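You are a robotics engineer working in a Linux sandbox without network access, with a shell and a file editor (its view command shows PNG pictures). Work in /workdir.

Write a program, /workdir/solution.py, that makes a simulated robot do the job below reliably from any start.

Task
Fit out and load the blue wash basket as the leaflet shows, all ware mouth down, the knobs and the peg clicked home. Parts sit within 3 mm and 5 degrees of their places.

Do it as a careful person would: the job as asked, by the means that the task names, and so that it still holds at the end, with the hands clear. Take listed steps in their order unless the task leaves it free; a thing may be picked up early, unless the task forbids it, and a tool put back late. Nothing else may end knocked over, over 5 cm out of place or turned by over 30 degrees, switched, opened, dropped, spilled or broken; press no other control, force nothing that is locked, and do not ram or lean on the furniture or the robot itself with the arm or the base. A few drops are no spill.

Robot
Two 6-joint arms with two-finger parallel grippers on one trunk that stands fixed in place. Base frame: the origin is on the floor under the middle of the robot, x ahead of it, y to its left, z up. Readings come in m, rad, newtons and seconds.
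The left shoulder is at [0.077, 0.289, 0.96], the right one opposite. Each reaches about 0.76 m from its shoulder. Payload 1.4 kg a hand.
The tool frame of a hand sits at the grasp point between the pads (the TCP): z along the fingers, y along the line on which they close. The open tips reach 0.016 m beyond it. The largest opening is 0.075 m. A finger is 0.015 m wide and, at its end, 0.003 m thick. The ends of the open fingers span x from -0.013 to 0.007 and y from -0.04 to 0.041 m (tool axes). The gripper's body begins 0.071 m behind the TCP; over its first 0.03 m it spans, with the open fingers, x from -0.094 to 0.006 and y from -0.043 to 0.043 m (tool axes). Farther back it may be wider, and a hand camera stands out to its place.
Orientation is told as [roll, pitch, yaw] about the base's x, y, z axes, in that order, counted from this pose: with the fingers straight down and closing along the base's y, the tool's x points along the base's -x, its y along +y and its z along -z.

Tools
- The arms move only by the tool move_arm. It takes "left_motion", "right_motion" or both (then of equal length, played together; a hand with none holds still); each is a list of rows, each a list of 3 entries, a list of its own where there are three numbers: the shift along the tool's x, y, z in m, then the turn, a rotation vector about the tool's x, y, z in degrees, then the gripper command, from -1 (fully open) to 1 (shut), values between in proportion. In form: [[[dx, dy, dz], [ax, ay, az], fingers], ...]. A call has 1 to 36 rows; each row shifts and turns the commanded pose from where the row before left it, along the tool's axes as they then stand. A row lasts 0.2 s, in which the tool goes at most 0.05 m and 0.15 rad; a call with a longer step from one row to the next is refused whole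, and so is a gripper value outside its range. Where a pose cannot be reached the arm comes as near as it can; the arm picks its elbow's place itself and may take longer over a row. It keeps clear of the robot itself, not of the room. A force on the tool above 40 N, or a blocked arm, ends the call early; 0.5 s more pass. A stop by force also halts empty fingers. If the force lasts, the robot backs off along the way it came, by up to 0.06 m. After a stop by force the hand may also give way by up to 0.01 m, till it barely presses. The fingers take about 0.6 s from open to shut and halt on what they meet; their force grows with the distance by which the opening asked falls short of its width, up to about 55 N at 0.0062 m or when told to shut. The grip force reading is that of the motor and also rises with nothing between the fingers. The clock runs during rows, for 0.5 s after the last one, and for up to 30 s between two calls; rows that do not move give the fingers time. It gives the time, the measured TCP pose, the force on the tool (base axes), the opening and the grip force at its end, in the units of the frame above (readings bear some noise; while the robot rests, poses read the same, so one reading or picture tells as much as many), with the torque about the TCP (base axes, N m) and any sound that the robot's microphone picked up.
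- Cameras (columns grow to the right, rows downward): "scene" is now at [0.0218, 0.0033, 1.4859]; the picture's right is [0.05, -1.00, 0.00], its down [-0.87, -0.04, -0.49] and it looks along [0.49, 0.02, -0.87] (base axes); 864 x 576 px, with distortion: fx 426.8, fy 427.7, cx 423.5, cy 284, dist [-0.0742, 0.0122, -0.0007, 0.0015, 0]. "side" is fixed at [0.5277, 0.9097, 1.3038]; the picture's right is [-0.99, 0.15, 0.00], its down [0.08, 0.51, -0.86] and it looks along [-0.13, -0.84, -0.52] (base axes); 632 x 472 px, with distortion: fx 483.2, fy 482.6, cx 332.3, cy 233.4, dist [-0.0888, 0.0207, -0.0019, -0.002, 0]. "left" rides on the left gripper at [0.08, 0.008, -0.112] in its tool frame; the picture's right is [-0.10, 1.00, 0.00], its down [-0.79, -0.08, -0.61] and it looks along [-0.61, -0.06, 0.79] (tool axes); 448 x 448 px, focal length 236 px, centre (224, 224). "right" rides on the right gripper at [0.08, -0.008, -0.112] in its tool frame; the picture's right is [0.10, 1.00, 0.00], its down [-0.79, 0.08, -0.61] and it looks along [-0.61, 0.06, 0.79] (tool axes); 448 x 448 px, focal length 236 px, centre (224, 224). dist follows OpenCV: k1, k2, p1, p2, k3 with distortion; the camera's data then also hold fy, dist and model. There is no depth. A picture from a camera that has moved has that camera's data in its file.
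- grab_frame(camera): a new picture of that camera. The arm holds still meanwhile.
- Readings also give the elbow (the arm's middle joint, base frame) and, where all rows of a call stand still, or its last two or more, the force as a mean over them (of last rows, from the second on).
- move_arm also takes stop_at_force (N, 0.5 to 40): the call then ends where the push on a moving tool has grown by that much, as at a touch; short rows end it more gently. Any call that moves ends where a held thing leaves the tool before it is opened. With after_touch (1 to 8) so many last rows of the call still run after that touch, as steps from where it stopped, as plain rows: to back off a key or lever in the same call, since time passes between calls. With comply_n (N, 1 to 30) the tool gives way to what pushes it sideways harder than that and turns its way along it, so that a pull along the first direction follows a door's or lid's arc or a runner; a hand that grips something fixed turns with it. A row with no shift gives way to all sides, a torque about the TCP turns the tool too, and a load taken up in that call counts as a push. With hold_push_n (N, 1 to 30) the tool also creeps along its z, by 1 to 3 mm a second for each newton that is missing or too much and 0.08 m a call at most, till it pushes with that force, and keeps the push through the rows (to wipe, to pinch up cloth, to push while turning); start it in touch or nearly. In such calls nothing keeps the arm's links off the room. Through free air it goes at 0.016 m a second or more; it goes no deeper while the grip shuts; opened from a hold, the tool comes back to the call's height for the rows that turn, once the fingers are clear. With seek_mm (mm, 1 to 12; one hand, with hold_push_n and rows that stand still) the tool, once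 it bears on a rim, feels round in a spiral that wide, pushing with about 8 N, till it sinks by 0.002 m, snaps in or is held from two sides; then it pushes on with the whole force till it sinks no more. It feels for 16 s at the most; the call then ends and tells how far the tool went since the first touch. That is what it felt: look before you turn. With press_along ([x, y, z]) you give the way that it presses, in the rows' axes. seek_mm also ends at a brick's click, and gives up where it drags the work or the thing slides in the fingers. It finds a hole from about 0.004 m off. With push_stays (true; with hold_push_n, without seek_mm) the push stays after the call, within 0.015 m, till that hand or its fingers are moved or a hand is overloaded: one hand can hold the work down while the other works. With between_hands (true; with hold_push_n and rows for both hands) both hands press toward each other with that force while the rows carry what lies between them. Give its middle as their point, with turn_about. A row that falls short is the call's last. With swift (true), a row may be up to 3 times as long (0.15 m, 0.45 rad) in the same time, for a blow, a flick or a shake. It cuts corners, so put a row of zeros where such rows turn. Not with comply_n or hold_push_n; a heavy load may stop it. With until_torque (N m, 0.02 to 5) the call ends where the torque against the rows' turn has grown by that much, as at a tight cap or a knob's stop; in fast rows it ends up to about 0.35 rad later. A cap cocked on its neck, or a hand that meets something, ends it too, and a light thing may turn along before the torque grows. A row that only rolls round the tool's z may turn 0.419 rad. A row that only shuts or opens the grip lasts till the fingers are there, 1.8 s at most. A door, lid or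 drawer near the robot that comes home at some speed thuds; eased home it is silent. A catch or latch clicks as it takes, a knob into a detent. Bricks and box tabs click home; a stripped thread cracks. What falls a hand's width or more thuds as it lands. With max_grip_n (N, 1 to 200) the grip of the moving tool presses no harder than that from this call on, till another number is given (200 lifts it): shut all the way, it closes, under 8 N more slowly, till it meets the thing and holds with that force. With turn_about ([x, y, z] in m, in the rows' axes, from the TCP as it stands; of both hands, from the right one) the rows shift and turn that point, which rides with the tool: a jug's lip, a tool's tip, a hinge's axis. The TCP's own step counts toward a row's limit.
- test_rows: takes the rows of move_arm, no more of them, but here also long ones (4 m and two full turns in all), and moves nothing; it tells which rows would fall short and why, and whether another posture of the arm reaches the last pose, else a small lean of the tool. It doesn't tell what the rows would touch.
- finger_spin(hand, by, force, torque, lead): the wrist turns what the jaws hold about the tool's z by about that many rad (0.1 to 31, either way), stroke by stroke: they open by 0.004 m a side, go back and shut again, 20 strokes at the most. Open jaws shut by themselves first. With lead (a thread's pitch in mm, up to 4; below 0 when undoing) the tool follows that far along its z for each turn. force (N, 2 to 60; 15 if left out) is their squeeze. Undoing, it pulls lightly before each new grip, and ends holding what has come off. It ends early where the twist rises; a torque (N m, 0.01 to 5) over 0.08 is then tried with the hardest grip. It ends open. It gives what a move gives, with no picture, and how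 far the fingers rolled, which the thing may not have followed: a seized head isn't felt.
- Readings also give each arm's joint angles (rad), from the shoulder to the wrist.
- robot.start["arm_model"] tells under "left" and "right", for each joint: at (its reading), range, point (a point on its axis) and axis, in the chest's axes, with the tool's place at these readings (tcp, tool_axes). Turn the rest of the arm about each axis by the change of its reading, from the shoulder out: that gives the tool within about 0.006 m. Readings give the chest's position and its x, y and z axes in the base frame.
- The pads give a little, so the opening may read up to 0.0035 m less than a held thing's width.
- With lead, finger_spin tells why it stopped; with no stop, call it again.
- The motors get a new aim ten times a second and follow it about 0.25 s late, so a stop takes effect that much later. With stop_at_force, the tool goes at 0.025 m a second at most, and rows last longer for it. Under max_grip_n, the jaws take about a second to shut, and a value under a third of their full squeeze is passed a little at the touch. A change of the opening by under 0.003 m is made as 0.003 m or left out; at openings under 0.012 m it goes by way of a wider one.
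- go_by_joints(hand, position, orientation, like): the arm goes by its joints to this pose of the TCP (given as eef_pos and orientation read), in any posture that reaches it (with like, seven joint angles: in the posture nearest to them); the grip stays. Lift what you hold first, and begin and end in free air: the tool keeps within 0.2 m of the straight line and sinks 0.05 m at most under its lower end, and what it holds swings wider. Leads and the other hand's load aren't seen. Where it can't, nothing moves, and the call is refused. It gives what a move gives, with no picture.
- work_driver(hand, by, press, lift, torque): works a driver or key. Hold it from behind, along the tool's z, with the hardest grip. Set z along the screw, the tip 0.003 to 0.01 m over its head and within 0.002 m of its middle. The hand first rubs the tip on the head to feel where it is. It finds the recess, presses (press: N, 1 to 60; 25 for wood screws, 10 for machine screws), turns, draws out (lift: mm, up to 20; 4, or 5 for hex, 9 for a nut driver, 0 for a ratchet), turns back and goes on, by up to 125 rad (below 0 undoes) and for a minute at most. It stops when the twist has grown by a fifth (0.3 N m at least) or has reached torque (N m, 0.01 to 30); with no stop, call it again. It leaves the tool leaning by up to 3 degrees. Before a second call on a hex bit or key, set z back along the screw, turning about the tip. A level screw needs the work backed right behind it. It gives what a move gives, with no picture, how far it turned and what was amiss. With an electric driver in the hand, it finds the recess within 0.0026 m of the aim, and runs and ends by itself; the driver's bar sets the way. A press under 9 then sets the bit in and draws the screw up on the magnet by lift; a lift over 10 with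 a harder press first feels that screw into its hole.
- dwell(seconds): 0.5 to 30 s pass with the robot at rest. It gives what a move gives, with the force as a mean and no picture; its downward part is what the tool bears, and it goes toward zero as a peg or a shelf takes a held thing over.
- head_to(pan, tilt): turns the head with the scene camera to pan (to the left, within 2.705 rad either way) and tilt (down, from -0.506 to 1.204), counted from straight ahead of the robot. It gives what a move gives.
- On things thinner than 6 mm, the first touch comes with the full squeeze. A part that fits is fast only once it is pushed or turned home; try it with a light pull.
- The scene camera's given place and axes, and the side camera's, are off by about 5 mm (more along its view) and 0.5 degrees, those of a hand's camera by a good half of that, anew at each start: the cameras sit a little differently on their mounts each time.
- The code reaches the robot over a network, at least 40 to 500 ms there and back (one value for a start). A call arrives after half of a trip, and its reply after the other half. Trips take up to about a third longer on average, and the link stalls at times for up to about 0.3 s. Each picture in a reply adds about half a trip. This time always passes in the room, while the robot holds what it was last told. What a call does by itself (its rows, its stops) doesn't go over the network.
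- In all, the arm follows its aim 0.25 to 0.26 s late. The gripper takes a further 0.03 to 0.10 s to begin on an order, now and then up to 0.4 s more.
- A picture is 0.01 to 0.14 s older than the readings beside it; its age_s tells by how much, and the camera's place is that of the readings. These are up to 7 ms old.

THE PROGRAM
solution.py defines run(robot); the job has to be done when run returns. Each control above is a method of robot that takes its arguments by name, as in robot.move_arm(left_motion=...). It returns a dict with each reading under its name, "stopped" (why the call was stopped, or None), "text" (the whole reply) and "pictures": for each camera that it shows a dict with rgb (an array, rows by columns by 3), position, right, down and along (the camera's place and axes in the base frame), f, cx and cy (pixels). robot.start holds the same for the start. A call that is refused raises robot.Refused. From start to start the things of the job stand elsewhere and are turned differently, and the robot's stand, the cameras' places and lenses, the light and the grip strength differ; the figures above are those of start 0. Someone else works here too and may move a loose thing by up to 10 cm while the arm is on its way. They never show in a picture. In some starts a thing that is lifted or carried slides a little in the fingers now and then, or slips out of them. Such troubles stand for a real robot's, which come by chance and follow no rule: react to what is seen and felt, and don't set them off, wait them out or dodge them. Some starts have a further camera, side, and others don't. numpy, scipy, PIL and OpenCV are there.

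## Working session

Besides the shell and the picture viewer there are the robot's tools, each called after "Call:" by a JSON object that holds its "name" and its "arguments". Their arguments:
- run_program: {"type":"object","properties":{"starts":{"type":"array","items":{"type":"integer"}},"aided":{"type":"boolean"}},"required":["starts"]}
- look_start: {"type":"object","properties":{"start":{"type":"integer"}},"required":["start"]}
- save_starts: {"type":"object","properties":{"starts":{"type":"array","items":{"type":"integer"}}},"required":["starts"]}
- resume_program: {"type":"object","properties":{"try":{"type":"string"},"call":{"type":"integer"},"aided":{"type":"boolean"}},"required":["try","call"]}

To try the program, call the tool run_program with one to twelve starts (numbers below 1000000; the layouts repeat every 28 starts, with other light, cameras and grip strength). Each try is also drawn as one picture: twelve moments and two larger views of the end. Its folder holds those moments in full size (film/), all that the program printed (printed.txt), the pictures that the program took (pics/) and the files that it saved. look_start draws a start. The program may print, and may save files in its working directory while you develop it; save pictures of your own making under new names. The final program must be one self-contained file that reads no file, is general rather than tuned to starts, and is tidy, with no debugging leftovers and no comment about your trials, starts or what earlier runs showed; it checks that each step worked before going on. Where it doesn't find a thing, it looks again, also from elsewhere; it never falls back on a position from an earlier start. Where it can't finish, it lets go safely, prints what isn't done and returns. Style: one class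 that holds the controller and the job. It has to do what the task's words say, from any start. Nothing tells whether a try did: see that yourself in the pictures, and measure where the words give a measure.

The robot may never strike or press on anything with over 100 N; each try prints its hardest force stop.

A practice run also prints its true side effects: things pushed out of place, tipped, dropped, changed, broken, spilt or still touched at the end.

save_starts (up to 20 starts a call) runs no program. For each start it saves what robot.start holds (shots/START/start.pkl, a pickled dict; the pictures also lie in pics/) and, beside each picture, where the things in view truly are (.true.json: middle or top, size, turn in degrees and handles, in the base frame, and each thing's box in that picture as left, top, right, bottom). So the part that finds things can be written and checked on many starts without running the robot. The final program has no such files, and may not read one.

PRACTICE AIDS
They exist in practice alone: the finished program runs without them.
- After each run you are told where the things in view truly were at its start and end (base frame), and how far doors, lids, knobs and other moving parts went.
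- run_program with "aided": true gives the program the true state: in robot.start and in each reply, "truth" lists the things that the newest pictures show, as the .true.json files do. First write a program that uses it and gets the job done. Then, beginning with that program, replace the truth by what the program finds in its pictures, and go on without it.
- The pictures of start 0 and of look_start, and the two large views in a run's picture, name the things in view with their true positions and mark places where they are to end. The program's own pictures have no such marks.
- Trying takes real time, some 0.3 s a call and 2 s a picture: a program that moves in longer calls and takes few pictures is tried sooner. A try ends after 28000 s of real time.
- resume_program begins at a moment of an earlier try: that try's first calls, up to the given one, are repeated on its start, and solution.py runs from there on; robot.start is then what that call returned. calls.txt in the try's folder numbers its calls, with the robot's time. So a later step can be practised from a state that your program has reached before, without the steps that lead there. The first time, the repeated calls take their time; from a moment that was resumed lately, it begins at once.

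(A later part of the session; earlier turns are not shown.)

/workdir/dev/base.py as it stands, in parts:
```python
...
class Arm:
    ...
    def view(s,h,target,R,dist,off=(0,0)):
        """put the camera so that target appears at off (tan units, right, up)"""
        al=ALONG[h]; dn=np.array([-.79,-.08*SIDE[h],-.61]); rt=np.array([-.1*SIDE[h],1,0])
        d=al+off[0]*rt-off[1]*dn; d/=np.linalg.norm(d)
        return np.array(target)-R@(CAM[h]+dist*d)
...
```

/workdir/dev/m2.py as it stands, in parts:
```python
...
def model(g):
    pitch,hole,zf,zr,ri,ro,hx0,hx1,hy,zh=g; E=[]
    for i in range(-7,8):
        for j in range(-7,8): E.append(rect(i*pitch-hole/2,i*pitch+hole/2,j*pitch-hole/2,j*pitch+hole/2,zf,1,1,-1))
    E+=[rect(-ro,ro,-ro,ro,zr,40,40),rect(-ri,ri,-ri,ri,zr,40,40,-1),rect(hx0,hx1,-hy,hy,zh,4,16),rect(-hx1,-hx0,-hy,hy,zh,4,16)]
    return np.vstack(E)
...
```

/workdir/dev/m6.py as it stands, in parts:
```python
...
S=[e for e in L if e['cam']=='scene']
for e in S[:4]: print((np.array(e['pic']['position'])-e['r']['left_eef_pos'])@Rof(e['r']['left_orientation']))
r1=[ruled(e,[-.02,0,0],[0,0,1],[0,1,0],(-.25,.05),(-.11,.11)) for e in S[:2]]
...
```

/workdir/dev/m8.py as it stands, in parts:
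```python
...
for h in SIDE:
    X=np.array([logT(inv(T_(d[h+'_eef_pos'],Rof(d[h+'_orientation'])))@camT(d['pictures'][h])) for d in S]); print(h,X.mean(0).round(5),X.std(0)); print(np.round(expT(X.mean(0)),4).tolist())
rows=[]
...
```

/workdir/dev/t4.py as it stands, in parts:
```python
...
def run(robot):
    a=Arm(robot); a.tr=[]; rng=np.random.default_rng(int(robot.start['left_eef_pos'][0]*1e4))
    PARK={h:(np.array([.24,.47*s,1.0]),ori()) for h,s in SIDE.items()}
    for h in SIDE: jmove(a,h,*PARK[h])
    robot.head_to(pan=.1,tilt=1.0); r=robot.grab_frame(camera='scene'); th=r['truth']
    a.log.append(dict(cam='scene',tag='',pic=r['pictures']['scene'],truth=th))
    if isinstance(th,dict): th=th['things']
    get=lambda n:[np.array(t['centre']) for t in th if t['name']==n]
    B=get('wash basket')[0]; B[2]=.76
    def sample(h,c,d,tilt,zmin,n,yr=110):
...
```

View /workdir/v/a.png

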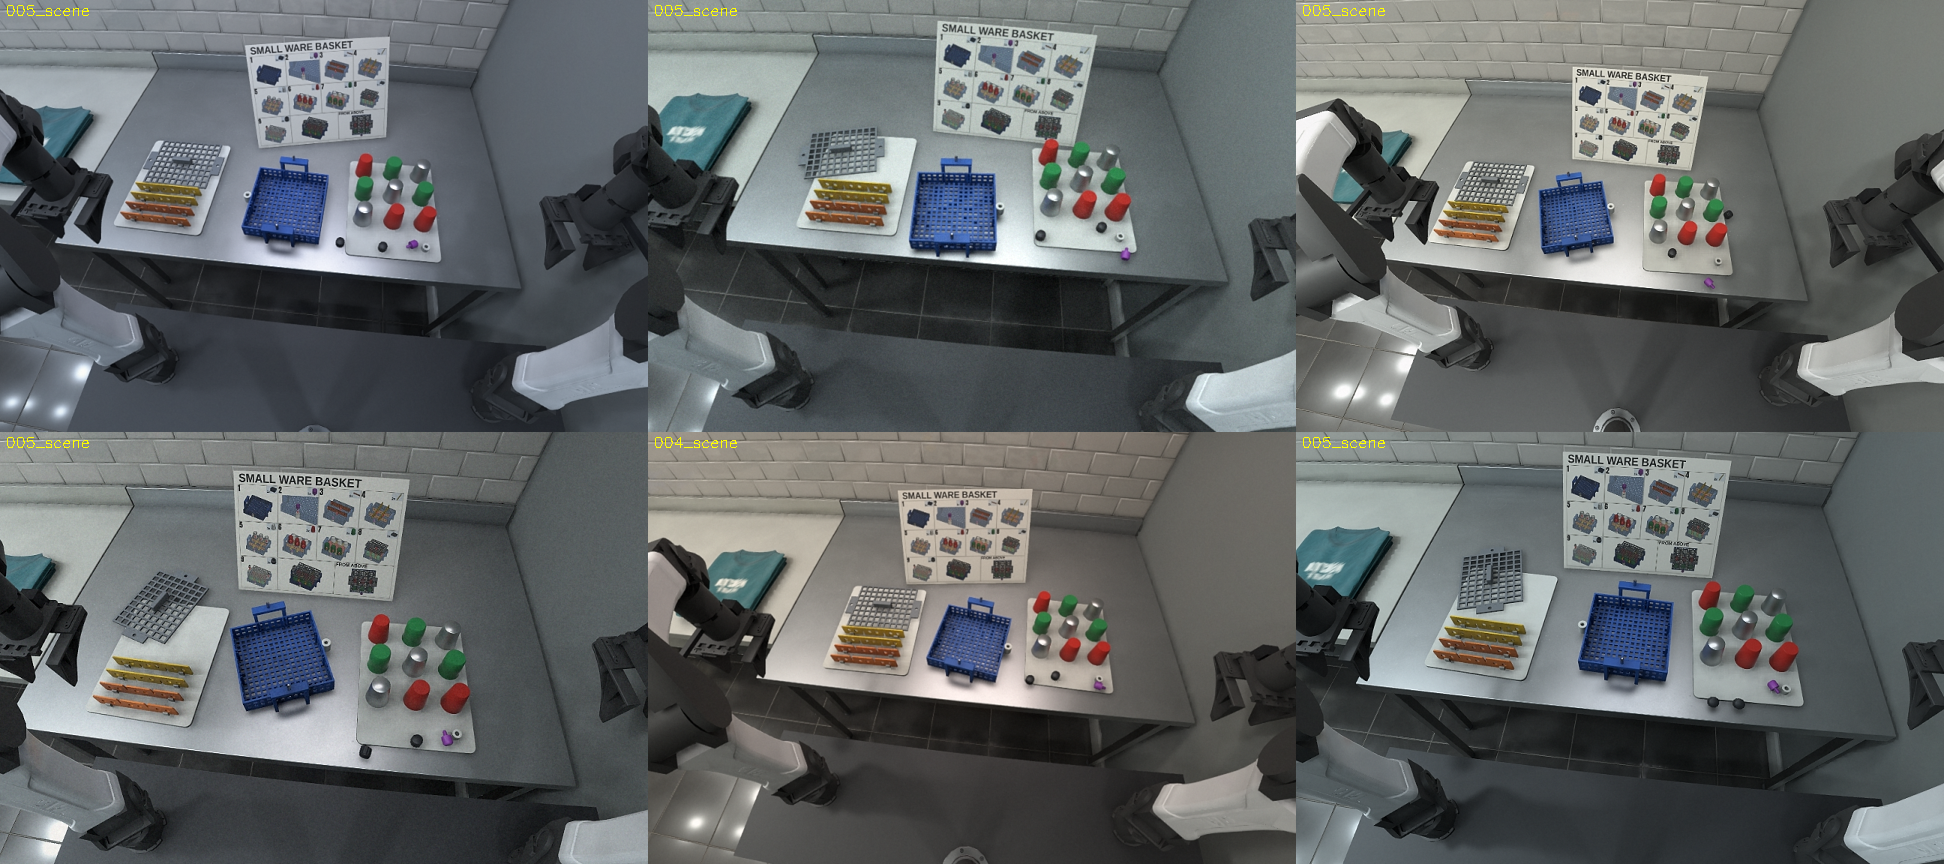

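```bash
mkdir -p /workdir/src; cd /workdir; cat > src/a_geom.py <<'E'
from types import SimpleNamespace as Record

import cv2
import numpy as np
from scipy.spatial.transform import Rotation

# ---------------------------------------------------------------- poses

TABLE = 0.74
UP = np.array([0.0, 0.0, 1.0])
FINGERS_DOWN = np.diag([-1.0, 1.0, -1.0])
SIDE = {"left": 1, "right": -1}
rad = np.radians


def rx(a):
    return np.array([[1, 0, 0], [0, np.cos(a), -np.sin(a)], [0, np.sin(a), np.cos(a)]])


def ry(a):
    return np.array([[np.cos(a), 0, np.sin(a)], [0, 1, 0], [-np.sin(a), 0, np.cos(a)]])


def rz(a):
    return np.array([[np.cos(a), -np.sin(a), 0], [np.sin(a), np.cos(a), 0], [0, 0, 1]])


def pose(place=(0, 0, 0), turn=None):
    T = np.eye(4)
    T[:3, 3] = place
    if turn is not None:
        T[:3, :3] = turn
    return T


def inv(T):
    return pose(-T[:3, :3].T @ T[:3, 3], T[:3, :3].T)


def apply(T, points):
    return np.asarray(points) @ T[:3, :3].T + T[:3, 3]


def shifted(T, by):
    return pose(T[:3, 3] + by, T[:3, :3])


def to_pose(x):
    return pose(x[:3], cv2.Rodrigues(np.array(x[3:], float))[0])


def to_vector(T):
    return np.r_[T[:3, 3], Rotation.from_matrix(T[:3, :3]).as_rotvec()]


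def yaw_of(T):
    return np.arctan2(T[1, 0], T[0, 0])


def wrap(a, period=2 * np.pi):
    return (a + period / 2) % period - period / 2


def unit(v):
    return v / (np.linalg.norm(v, axis=-1, keepdims=True) + 1e-12)


def tool_axes(yaw, tilt=0.0):
    """Tool axes with the fingers down; a positive tilt lowers the camera's side."""
    return rz(yaw) @ ry(-tilt) @ FINGERS_DOWN


# ---------------------------------------------------------------- arm kinematics

JOINT_LOW = np.array([-2.5, -1.53, 0.3, -1.535, 0.035, -2.059])
JOINT_HIGH = np.array([2.5, 2.059, 3.05, 1.535, 3.1, 2.059])
UPPER_ARM, FOREARM, WRIST = 0.264, np.array([0.245, 0, 0.06]), 0.074
WRIST_TO_TCP = np.array([-0.044, 0, -0.1663])


def links(hand, q):
    """The places of shoulder, elbow, wrist and wrist pivot, and the tool's pose."""
    s = SIDE[hand]
    plane = rz(-s * q[0])
    shoulder = np.array([0.06, 0.3 * s, 0.96]) + plane @ [0.02, 0, 0]
    elbow = shoulder + plane @ ry(q[1]) @ [0, 0, UPPER_ARM]
    wrist = elbow + plane @ ry(q[1] + q[2] - np.pi / 2) @ FOREARM
    turn = plane @ ry(q[1] + q[2] + q[3] - np.pi)
    pivot = wrist - WRIST * turn[:, 2]
    turn = turn @ rx(s * (q[4] - np.pi / 2)) @ rz(s * q[5])
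    return shoulder, elbow, wrist, pivot, pose(pivot + turn @ WRIST_TO_TCP, turn @ FINGERS_DOWN)


def forward(hand, q):
    return links(hand, q)[-1]


def inverse(hand, T):
    """The six joint angles for a tool pose, or None when it is out of reach."""
    s = SIDE[hand]
    turn = T[:3, :3] @ FINGERS_DOWN
    w = T[:3, 3] - turn @ WRIST_TO_TCP - [0.06, 0.3 * s, 0.96]
    azimuth = np.arctan2(w[1], w[0])
    M = rz(-azimuth) @ turn
    pitch = np.arctan2(M[0, 2], M[2, 2])
    r, z = np.hypot(w[0], w[1]) - 0.02 + WRIST * np.sin(pitch), w[2] + WRIST * np.cos(pitch)
    fore = np.linalg.norm(FOREARM)
    cosine = (r * r + z * z - UPPER_ARM**2 - fore**2) / (2 * UPPER_ARM * fore)
    if abs(cosine) > 1:
        return None
    bend = np.arccos(cosine)
    shoulder = np.arctan2(r, z) - np.arctan2(fore * np.sin(bend), UPPER_ARM + fore * cosine)
    elbow = bend + np.arctan2(FOREARM[2], FOREARM[0])
    return np.array([-s * azimuth, shoulder, elbow, pitch + np.pi - shoulder - elbow,
                     np.pi / 2 - s * np.arcsin(np.clip(M[1, 2], -1, 1)), s * np.arctan2(M[1, 0], M[1, 1])])

E
cat > src/b_shape.py <<'E'

# ---------------------------------------------------------------- shapes
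# A box is (x0, x1, y0, y1, z0, z1), a round is (x, y, z0, z1, r0, r1) and an
# edge point is (place, tangent, outward direction), all in the thing's frame.


def line_edges(a, b, outward, n):
    a, b = np.array(a, float), np.array(b, float)
    t = (np.arange(n)[:, None] + 0.5) / n
    return np.c_[a + t * (b - a), np.tile(unit(b - a), (n, 1)), np.tile(outward, (n, 1))]


def frame_edges(x0, x1, y0, y1, z, nx, ny, sign=1):
    return np.vstack([line_edges([x0, y0, z], [x1, y0, z], [0, -sign, 0], nx),
                      line_edges([x0, y1, z], [x1, y1, z], [0, sign, 0], nx),
                      line_edges([x0, y0, z], [x0, y1, z], [-sign, 0, 0], ny),
                      line_edges([x1, y0, z], [x1, y1, z], [sign, 0, 0], ny)])


def circle(n):
    a = np.arange(n) * 2 * np.pi / n
    return np.c_[np.cos(a), np.sin(a), 0 * a]


def box_corners(b):
    return np.array([[x, y, z] for x in b[:2] for y in b[2:4] for z in b[4:]], float)


def round_corners(r, n=40):
    return np.vstack([circle(n) * r[4] + [r[0], r[1], r[2]], circle(n) * r[5] + [r[0], r[1], r[3]]])


def shape(colour, boxes=(), rounds=(), hulls=None, edges=()):
    if hulls is None:
        hulls = [box_corners(b) for b in boxes] + [round_corners(r) for r in rounds]
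    return Record(colour=colour, boxes=np.array(boxes, float).reshape(-1, 6), hulls=hulls,
                  rounds=np.array(rounds, float).reshape(-1, 6), edges=np.vstack([np.zeros((0, 9)), *edges]))


def hidden(eye, points, solids):
    """Which of the points cannot be seen from the eye because one of the (shape, pose) is between."""
    out = np.zeros(len(points), bool)
    for form, T in solids:
        p = apply(inv(T), points)
        d = apply(inv(T), eye) - p + 1e-9
        near = 0.001 / np.linalg.norm(d, axis=1)
        for b in form.boxes:
            t0, t1 = (b[0::2] - p) / d, (b[1::2] - p) / d
            out |= np.minimum(np.maximum(t0, t1).min(1), 1) > np.maximum(np.minimum(t0, t1).max(1), 0) + near
        for x, y, z0, z1, r0, r1 in form.rounds:
            t0, t1, o = (z0 - p[:, 2]) / d[:, 2], (z1 - p[:, 2]) / d[:, 2], p[:, :2] - [x, y]
            a = (d[:, :2] ** 2).sum(1)
            mid = -(o * d[:, :2]).sum(1) / a
            half = np.sqrt(np.maximum(mid**2 - ((o * o).sum(1) - max(r0, r1) ** 2) / a, 0))
            out |= (np.minimum(np.minimum(np.maximum(t0, t1), mid + half), 1)
                    > np.maximum(np.maximum(np.minimum(t0, t1), mid - half), 0) + near)
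    return out


def distance(points, solids):
    """The distance of each point from the nearest of the (shape, pose); negative inside."""
    out = np.full(len(points), 1.0)
    for form, T in solids:
        p = apply(inv(T), points)
        for b in form.boxes:
            d = np.maximum(b[0::2] - p, p - b[1::2])
            out = np.minimum(out, np.linalg.norm(np.maximum(d, 0), axis=1) + np.minimum(d.max(1), 0))
        for x, y, z0, z1, r0, r1 in form.rounds:
            side = np.hypot(p[:, 0] - x, p[:, 1] - y) - np.interp(p[:, 2], [z0, z1], [r0, r1])
            end = np.maximum(z0 - p[:, 2], p[:, 2] - z1)
            out = np.minimum(out, np.hypot(np.maximum(side, 0), np.maximum(end, 0))
                             + np.minimum(np.maximum(side, end), 0))
    return out

E
cat > src/d_vision.py <<'E'

# ---------------------------------------------------------------- pictures

CONTRAST = {"blue": (-1, 0, 1), "orange": (1, 0, -1), "yellow": (0.5, 0.5, -1), "red": (1, -1, 0),
            "green": (-1, 1, 0), "purple": (0.5, -1, 0.5), "dark": (-0.33, -0.34, -0.33),
            "white": (0.5, 0.5, 0), "steel": (0.33, 0.34, 0.33)}
HUES = {"blue": (205, 240), "orange": (11, 32), "yellow": (36, 62), "red": (-12, 10), "green": (105, 165),
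        "purple": (262, 315)}


def make_view(picture):
    """A picture as a white-balanced pinhole view, with the camera's pose as it was read."""
    rgb, f = picture["rgb"].astype(np.float32), picture["f"]
    K = np.array([[f, 0, picture["cx"] - 0.5], [0, f, picture["cy"] - 0.5], [0, 0, 1]])
    valid = np.ones(rgb.shape[:2], np.uint8)
    if "dist" in picture:
        lens = K.copy()
        lens[1, 1] = picture.get("fy", f)
        maps = cv2.initUndistortRectifyMap(lens, np.array(picture["dist"]), None, K, rgb.shape[1::-1], cv2.CV_32FC1)
        rgb = cv2.remap(rgb, *maps, cv2.INTER_CUBIC).clip(0, 255)
    valid[:2], valid[-2:], valid[:, :2], valid[:, -2:] = 0, 0, 0, 0
    some = rgb[::6, ::6].reshape(-1, 3)
    grey = some[(some.min(1) > 0.7 * some.max(1)) & (some.min(1) > 60) & (some.max(1) < 240)]
    if len(grey) > 50:
        rgb /= np.median(grey / grey.mean(1, keepdims=True), axis=0).astype(np.float32)
    axes = Rotation.from_matrix(np.array([picture[k] for k in ("right", "down", "along")]).T).as_matrix()
    return Record(rgb=rgb, f=f, centre=K[:2, 2], T=pose(picture["position"], axes), valid=valid, cache={})


def project(view, T, points):
    """The pixels of points given in the frame T."""
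    p = apply(inv(view.T) @ T, points)
    return view.centre + view.f * p[..., :2] / np.maximum(p[..., 2:], 0.01)


def on_plane(view, pixels, z):
    """Where the rays through the pixels meet the level plane at height z."""
    xy = (np.asarray(pixels, float) - view.centre) / view.f
    rays = np.concatenate([xy, np.ones_like(xy[..., :1])], -1) @ view.T[:3, :3].T
    return view.T[:3, 3] + rays * (z - view.T[2, 3]) / np.minimum(rays[..., 2:], -1e-3)


def sample(image, pixels, border=cv2.BORDER_REPLICATE):
    flat = pixels.reshape(-1, 2).astype(np.float32)
    padded = np.vstack([flat, np.zeros((256 - len(flat) % 256, 2), np.float32)]).reshape(-1, 256, 2)
    values = cv2.remap(image, padded, None, cv2.INTER_LINEAR, borderMode=border)
    return values.reshape((-1,) + image.shape[2:])[:len(flat)].reshape(pixels.shape[:-1] + image.shape[2:])


def is_valid(view, pixels):
    return sample(view.valid, pixels, cv2.BORDER_CONSTANT) > 0


def contrast(view, colour):
    """A picture in which things of that colour are bright."""
    if colour not in view.cache:
        view.cache[colour] = cv2.GaussianBlur(view.rgb @ np.float32(CONTRAST[colour]), (0, 0), 0.6)
    return view.cache[colour]


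def colour_mask(view, colour):
    if "hsv" not in view.cache:
        view.cache["hsv"] = cv2.cvtColor(cv2.GaussianBlur(view.rgb, (0, 0), 0.7), cv2.COLOR_RGB2HSV)
    hue, saturation, value = cv2.split(view.cache["hsv"])
    low, high = HUES[colour]
    return (((hue - low) % 360 < high - low) & (saturation > 0.42) & (saturation * value > 16)).astype(np.uint8)


def fill_hull(image, pixels, value):
    hull = cv2.convexHull(np.clip(pixels, -2000, 3000).astype(np.float32))
    cv2.fillConvexPoly(image, np.round(hull * 16).astype(np.int32), value, cv2.LINE_8, 4)


def outline(view, hulls, T, spacing=4.0):
    """Points on the silhouette of a union of convex pieces, and its outward normals in the picture."""
    rings = []
    for corners in hulls:
        pixels = project(view, T, corners)
        order = cv2.convexHull(pixels.astype(np.float32), returnPoints=False)[:, 0]
        step = np.roll(pixels[order], -1, 0) - pixels[order]
        rings.append((corners[order], pixels[order], step, unit(np.c_[step[:, 1], -step[:, 0]])))
    points, normals = [], []
    for ring in rings:
        corners, pixels, step, normal = ring
        run = np.r_[0, np.cumsum(np.linalg.norm(step, axis=1) + 1e-9)]
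        at = np.linspace(0, run[-1], int(np.clip(run[-1] / spacing, 24, 300)), endpoint=False)
        i = np.searchsorted(run, at, "right") - 1
        t = ((at - run[i]) / (run[i + 1] - run[i]))[:, None]
        beyond = pixels[i] + t * step[i] + 0.4 * normal[i]
        free = np.ones(len(at), bool)
        for other in rings:
            if other is not ring:
                free &= (beyond @ other[3].T - (other[1] * other[3]).sum(1)).max(1) > 0
        points.append((corners[i] + t * (np.roll(corners, -1, 0)[i] - corners[i]))[free])
        normals.append(normal[i][free])
    return np.vstack(points), np.vstack(normals)


def edge_normals(view, edges, T):
    pixels = project(view, T, edges[:, :3])
    along = project(view, T, edges[:, :3] + 1e-4 * edges[:, 3:6]) - pixels
    outward = project(view, T, edges[:, :3] + 1e-4 * edges[:, 6:]) - pixels
    normals = unit(np.c_[along[:, 1], -along[:, 0]])
    return edges[:, :3], normals * np.sign((normals * outward).sum(1))[:, None]


def find_edges(view, image, pixels, normals, reach, signed=True):
    """How far along each normal the image falls most steeply, and how steeply."""
    step = max(0.5, reach / 16)
    s = np.arange(-reach - 2 * step, reach + 2.1 * step, step)
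    line = pixels[:, None] + s[:, None] * normals[:, None]
    values = sample(image, line)
    fall = values[:, :-2] - values[:, 2:]
    if not signed:
        fall = np.linalg.norm(fall.reshape(len(fall), len(s) - 2, -1), axis=2)
    fall, s = fall * is_valid(view, line)[:, 1:-1], s[1:-1]
    peaks = (fall[:, 1:-1] >= fall[:, :-2]) & (fall[:, 1:-1] > fall[:, 2:])
    k = (fall[:, 1:-1] * peaks * np.exp(-0.5 * (s[1:-1] / reach) ** 2)).argmax(1) + 1
    i = np.arange(len(k))
    a, b, c = fall[i, k - 1], fall[i, k], fall[i, k + 1]
    between = np.clip(0.5 * (a - c) / np.minimum(a - 2 * b + c, -1e-6), -1, 1)
    return s[k] + step * between, np.maximum(b, 0) * peaks[i, k - 1]


def fit_edges(view, image, model, T, spread, reaches, solids=(), signed=True, prior=None, strong=20.0):
    """Moves the pose T till the model's edge points lie on the image's edges.

    model(T) gives the points and their normals; spread is how far the pose may lie from the prior, along
    and about its own axes. The result holds the pose, its information matrix and the share of edges found.
    """
    prior, weight = T if prior is None else prior, np.diag(1 / np.square(spread))
    result = Record(T=T, score=0.0, count=0, information=np.zeros((6, 6)))
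    for reach in reaches:
        points, normals = model(T)
        pixels = project(view, T, points)
        seen = is_valid(view, pixels) & (apply(inv(view.T) @ T, points)[:, 2] > 0.02)
        seen[seen] = ~hidden(view.T[:3, 3], apply(T, points[seen]), solids)
        if seen.sum() < 8:
            return result
        points, normals, pixels = points[seen], normals[seen], pixels[seen]
        offset, strength = find_edges(view, image, pixels, normals, reach, signed)
        target, trust = pixels + offset[:, None] * normals, np.clip(strength / strong, 0, 1) ** 2
        noise = 0.35 + 0.12 * reach
        for scale in (4 * noise, 2 * noise, noise, noise):
            C = inv(view.T) @ T
            p = apply(C, points)
            error = ((target - project(view, T, points)) * normals).sum(1)
            g = np.c_[normals, -(normals * p[:, :2]).sum(1) / p[:, 2]] * view.f / p[:, 2:] @ C[:3, :3]
            J = np.c_[g, np.cross(points, g)]
            w = trust / (1 + (error / scale) ** 2) ** 2 / noise**2 * min(0.5, 150 / len(points))
            information = J.T @ (J * w[:, None])
            T = T @ to_pose(np.linalg.solve(information + weight,
                                            J.T @ (w * error) - weight @ to_vector(inv(prior) @ T)))
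        found = np.sqrt(trust) * np.exp(-0.5 * (error / (1.5 * noise)) ** 2)
        result = Record(T=T, score=found.mean(), count=found.sum(), information=information,
                        pixels=pixels, points=points, normals=normals, target=target, found=found)
    return result

E
cat > dev/lib.py <<'E'
import glob,pickle,os,sys,time
for _f in sorted(glob.glob('/workdir/src/[a-e]_*.py')): exec(compile(open(_f).read(),_f,'exec'),globals())
np.set_printoptions(precision=4,suppress=True,linewidth=200)
def Rof(o): return Rotation.from_euler('xyz',o).as_matrix()@FINGERS_DOWN
def tool(r,h): return pose(r[h+'_eef_pos'],Rof(r[h+'_orientation']))
def draw(view,uvs,sc=2,cols=((255,255,0),(0,255,255),(255,0,255)),crop=None,rot=True,rad_=12):
    im=cv2.resize(view.rgb.clip(0,255).astype(np.uint8),None,fx=sc,fy=sc,interpolation=cv2.INTER_CUBIC)
    for k,uv in enumerate(uvs):
        for p in np.clip(uv,-999,1999): cv2.circle(im,tuple(int(x) for x in np.round(((p+.5)*sc-.5)*16)),rad_,cols[k%len(cols)],-1,cv2.LINE_AA,4)
    if crop is not None: im=cv2.copyMakeBorder(im,400,400,400,400,0)[400+int(crop[1]*sc):400+int(crop[1]*sc)+int(crop[3]*sc),400+int(crop[0]*sc):400+int(crop[0]*sc)+int(crop[2]*sc)]
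    elif view.rgb.shape[0]==448: im=im[:int(330*sc)]
    return np.ascontiguousarray(im[::-1,::-1]) if rot and view.rgb.shape[0]==448 else im
def tile(ims,cols,out='/workdir/v/a.png',labels=None):
    H=max(i.shape[0] for i in ims); W=max(i.shape[1] for i in ims)
    ims=[cv2.copyMakeBorder(i,0,H-i.shape[0],0,W-i.shape[1],0) for i in ims]
    if labels is not None:
        for i,l in zip(ims,labels): cv2.putText(i,str(l),(3,13),0,.45,(0,255,255),1)
    while len(ims)%cols: ims.append(ims[0]*0)
    cv2.imwrite(out,np.vstack([np.hstack(ims[i:i+cols]) for i in range(0,len(ims),cols)])[...,::-1])
E
cat > dev/f1.py <<'E'
from lib import *
# mean pictures of the open fingers, to model them
ims=[]
for h in SIDE:
    L=[e for e in pickle.load(open('runs/007_start1/log.pkl','rb')) if e['cam']=='left']
L2=[e for e in pickle.load(open('runs/008_start2/log.pkl','rb')) if e['cam']=='right']
def finger(w,s):
    P=[(.007,0,.016),(.007,.003,.016),(-.003,0,.016),(-.003,.003,.016),(.007,.013,-.02),(-.045,0,-.02),(-.045,.013,-.02),(.007,0,-.06),(.007,.036,-.045),(-.085,0,-.045)]
    return (np.array(P)+[0,w/2,0])*[1,s,1]
for e in [L[2],L[4],L[7],L2[3]]:
    v=make_view(e['pic']); h=e['cam']; T=tool(e['r'],h); w=e['r'][h+'_grip_width']; v.rgb=255*(v.rgb/255)**.5
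    ims.append(draw(v,[project(v,T,finger(w,1)),project(v,T,finger(w,-1))],2,crop=(0,150,448,220),rad_=32)); print(w,inv(T)@v.T)
tile(ims,2)
E
OMP_NUM_THREADS=1 python3 dev/f1.py | grep -v '^ '
```

```text
0.0749 [[-0.0976 -0.7873 -0.6088  0.0799]
0.038 [[-0.0987 -0.7862 -0.61    0.0798]
0.0 [[-0.0992 -0.7872 -0.6087  0.0799]
0.0749 [[ 0.0985 -0.7865 -0.6097  0.0798]
```

View /workdir/v/a.png

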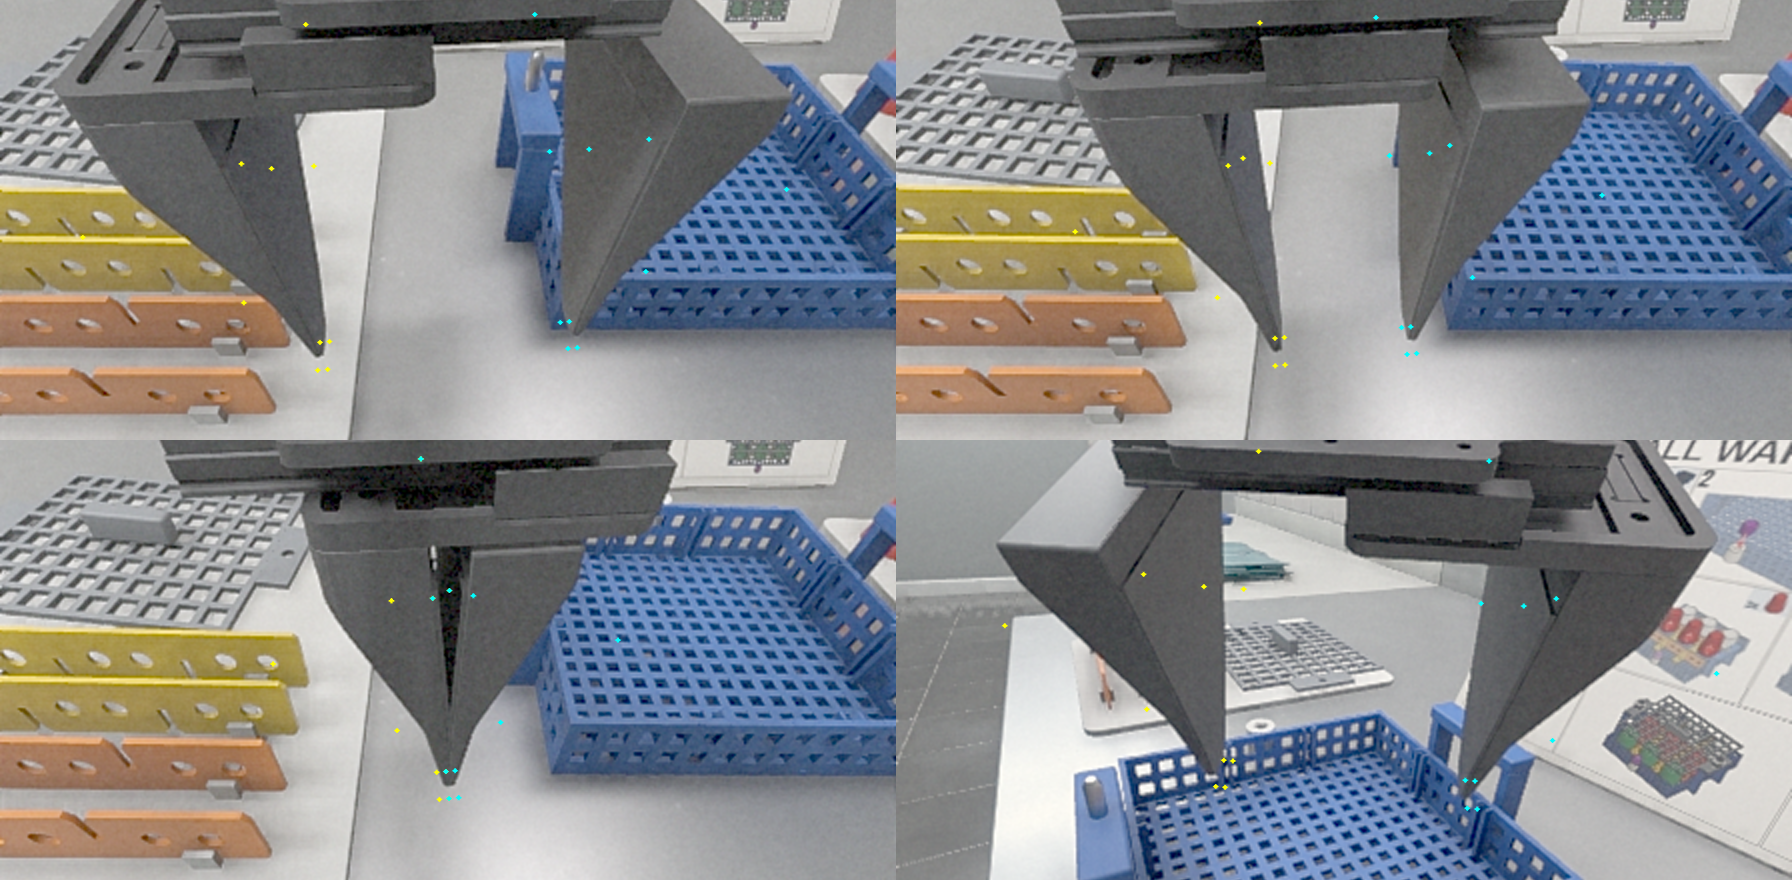

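```bash
cd /workdir; cat > dev/f2.py <<'E'
from lib import *
L=[e for e in pickle.load(open('runs/007_start1/log.pkl','rb')) if e['cam']=='left'][2:8]
A=rad(np.arange(28,62,.1)); U=np.arange(-1.1,1.1,.002); ims=[]
for e in L:
    v=make_view(e['pic']); T=tool(e['r'],'left'); c=(inv(T)@v.T)[:3,3]
    P=c+.1*np.stack(np.broadcast_arrays(-np.sin(A)[:,None],U[None],np.cos(A)[:,None]),-1)
    im=sample(v.rgb,project(v,T,P)); ims.append(im)
W=[e['r']['left_grip_width'] for e in L]; print(W,c)
out=[]
for a in (33,35,37,39,41,43,45,47,49,51,53,55):
    i=int((a-28)*10); rows=[]
    for im in ims[:4]:
        r=im[i]; dark=(r.max(1)<62)&(np.abs(r[:,2]-r[:,0])<12)
        dark=cv2.morphologyEx(dark.astype(np.uint8)[None],cv2.MORPH_OPEN,np.ones((1,7)))[0]
        d=np.diff(np.r_[0,dark,0].astype(int)); s,t=np.where(d>0)[0],np.where(d<0)[0]
        k=np.sort(np.argsort(s-t)[:2]); rows.append(np.c_[U[s[k]],U[t[k]-1]].ravel() if len(k)==2 else [np.nan]*4)
    rows=np.array(rows); o=[]
    for j,sg in enumerate((-1,-1,1,1)):
        m,b=np.polyfit(sg*np.array(W[:4])/2,rows[:,j],1); rho=1/m
        o.append(np.array([c[0]-rho*np.sin(rad(a)),b*rho+c[1],c[2]+rho*np.cos(rad(a))])*1000)
    print(a,*[np.round(x,1) for x in o])
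tile([(255*(i.clip(0,255)/255)**.5).astype(np.uint8) for i in (ims[0],ims[3],ims[5])],1)
E
OMP_NUM_THREADS=1 python3 dev/f2.py
```

```text
[0.0749, 0.0561, 0.038, 0.0191, 0.0079, 0.0] [ 0.0799  0.0075 -0.1125]
33 [ 5.6 -4.1  1.9] [-1.3 -1.  12.5] [ 0.2  0.3 10.2] [5.4 4.  2.2]
35 [ 5.  -6.  -5.5] [-5.6 -0.4  9.6] [-5.7  0.3  9.7] [ 6.6  5.1 -7.8]
37 [  5.5  -6.9 -13.7] [-10.1  -0.7   6.9] [-10.2   0.6   7. ] [  4.6   6.9 -12.7]
39 [  4.9  -9.5 -19.9] [-13.1  -0.5   2.3] [-13.1   0.5   2.3] [  3.7   9.3 -18.4]
41 [  3.4 -12.8 -24.6] [-16.1  -0.5  -2.1] [-15.2   0.2  -3.1] [  6.9  10.9 -28.6]
43 [  3.9 -14.8 -31. ] [-20.2  -0.7  -5.2] [-19.9   0.6  -5.5] [  5.6  13.8 -32.9]
45 [  5.4 -16.1 -38. ] [-20.4  -0.1 -12.2] [-22.6   0.8 -10. ] [  6.   15.6 -38.6]
47 [  5.8 -17.8 -43.5] [-24.8  -0.6 -14.9] [-25.5   0.7 -14.3] [  5.3  18.2 -43. ]
49 [  6.3 -19.5 -48.6] [-30.2  -1.4 -16.8] [-29.8   1.2 -17.1] [  6.3  19.5 -48.6]
51 [  5.6 -21.9 -52.3] [-32.1  -1.3 -21.9] [-31.7   1.1 -22.1] [  6.6  21.1 -53.2]
53 [  7.2 -22.6 -57.8] [-35.1  -1.6 -25.8] [-37.    1.7 -24.5] [  6.2  22.8 -57. ]
55 [  6.3 -24.3 -61. ] [-38.9  -1.6 -29.4] [-40.3   2.  -28.3] [  5.8  23.7 -60.6]
```

```bash
cd /workdir; cat > dev/f3.py <<'E'
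from lib import *
from scipy.optimize import least_squares
Z=[.007,-.003,-.013,-.030,-.061]
g0=np.array([.003,.014,.002, -.010,-.018,-.025,-.041,-.072, .0035,.005,.007,.0135,.024])
def hulls(g,w):
    S=[np.array([[g[0],0,g[1]],[g[0],g[2],g[1]]])]
    for i,z in enumerate(Z):
        gap=max(0,.007-z)*.04
        S.append(np.array([[g[3+i],gap,z],[.0055,g[8+i],z],[.004,gap,z]]))
    return [(np.vstack(S[i:i+2])+[0,w/2,0])*[1,s,1] for s in(1,-1) for i in range(5)]
V=[]
for s in range(28):
    st=pickle.load(open(f'shots/{s}/start.pkl','rb'))
    for h in SIDE:
        v=make_view(st['pictures'][h]); v.T=inv(tool(st,h))@v.T; v.valid[300:]=0; V.append([v,st[h+'_grip_width'],np.eye(4),h])
g=g0.copy()
for it in range(4):
    D=[]
    for e in V:
        v,w=e[:2]; H=hulls(g,w); img=-40*np.log(8-contrast(v,'dark'))
        o=fit_edges(v,img,lambda T:outline(v,H,T,3),e[2],[.004]*3+[1e-5]*3,[10,5,3] if it==0 else [3,2],prior=np.eye(4),strong=8); e[2]=o.T; e[4:]=[o]
    m=np.mean([e[2][:3,3] for e in V],0); print(it,m*1000,np.std([e[2][:3,3] for e in V],0)*1000,np.mean([e[4].score for e in V]))
    sub=V[::3]
    def res(x):
        out=[]
        for e in sub:
            v,w=e[:2]; T=shifted(e[2],-m*[1,0,1]); o=e[4]; P=o.target[o.found>.2]; d=np.full(len(P),1e9)
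            for c in hulls(x,w):
                px=project(v,T,c); px=px[cv2.convexHull(px.astype(np.float32),returnPoints=False)[:,0]]; st=np.roll(px,-1,0)-px; n=unit(np.c_[st[:,1],-st[:,0]])
                d=np.minimum(d,(P@n.T-(px*n).sum(1)).max(1))
            out.append(d)
        return np.r_[np.concatenate(out),(x-g0)*300]
    r=least_squares(res,g,loss='soft_l1',f_scale=.3,x_scale=.001,max_nfev=6); g=r.x; print(np.round(g*1000,1),np.median(np.abs(r.fun)))
    for e in V: e[2]=shifted(e[2],-m*[1,0,1])
print(np.round([e[4].score for e in V],2)); print(np.round([e[2][:3,3]*1000 for e in V[:12]],1).tolist())
for h in SIDE: print(h,np.mean([e[0].T for e in V if e[3]==h],0)[:3], np.mean([e[2][:3,3] for e in V if e[3]==h],0))
ims=[]
for e in V[:4]:
    v=e[0]; v.rgb=255*(v.rgb/255)**.5; ims.append(draw(v,[e[4].pixels],2.5,crop=(60,170,330,140)))
tile(ims,2)
E
OMP_NUM_THREADS=1 python3 dev/f3.py
```

```text
0 [-0.0711  0.1522  4.1023] [2.0558 1.8736 2.3582] 0.6623988279670823
[  4.4  15.5   2.5 -10.8 -19.  -26.6 -41.9 -72.    3.8   5.5   7.2  14.4  25.7] 0.6328420799144396
1 [-0.3555  0.132   2.1677] [2.0865 1.8911 2.4547] 0.7126792035980031
[  3.7  17.2   3.2 -12.6 -21.2 -29.2 -42.9 -70.5   3.7   5.5   7.4  14.9  26.9] 0.23121083579611934
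2 [0.0501 0.1187 0.0228] [2.0863 1.8956 2.4987] 0.7707748813984913
[  3.6  16.9   3.4 -12.5 -21.3 -29.2 -43.  -70.7   3.7   5.5   7.4  14.8  27.3] 0.22875997114454094
3 [0.0205 0.1162 0.004 ] [2.0863 1.8965 2.4843] 0.7807686790420078
[  3.6  16.9   3.4 -12.6 -21.3 -29.2 -43.  -71.6   3.7   5.5   7.4  14.8  27.5] 0.21879957898238622
[0.79 0.8  0.87 0.85 0.83 0.75 0.77 0.77 0.76 0.68 0.82 0.74 0.79 0.37 0.77 0.72 0.74 0.75 0.77 0.84 0.77 0.85 0.86 0.82 0.8  0.76 0.82 0.75 0.81 0.83 0.67 0.85 0.83 0.76 0.78 0.82 0.77 0.76 0.79
 0.82 0.75 0.83 0.82 0.74 0.85 0.72 0.85 0.83 0.8  0.85 0.86 0.65 0.8  0.73 0.8  0.71]
[[-0.6, 0.0, -0.8], [-0.3, -0.3, 0.1], [0.1, -0.3, -3.9], [2.0, 5.1, -0.7], [2.1, 1.3, -6.1], [0.8, 2.5, -0.8], [-4.4, 4.3, 7.2], [-4.2, -1.2, 4.4], [1.4, -4.5, -0.2], [3.8, 0.7, -4.0], [1.3, -0.4, 0.3], [-1.8, 0.4, 1.4]]
left [[-0.0975 -0.7871 -0.6091  0.0799]
 [ 0.9952 -0.077  -0.0598  0.0079]
 [ 0.0002 -0.612   0.7908 -0.1126]] [-0.0002  0.      0.0002]
right [[ 0.0977 -0.787  -0.6091  0.0803]
 [ 0.9952  0.0773  0.0597 -0.0078]
 [ 0.0002 -0.6121  0.7908 -0.1112]] [ 0.0002  0.0002 -0.0002]
```

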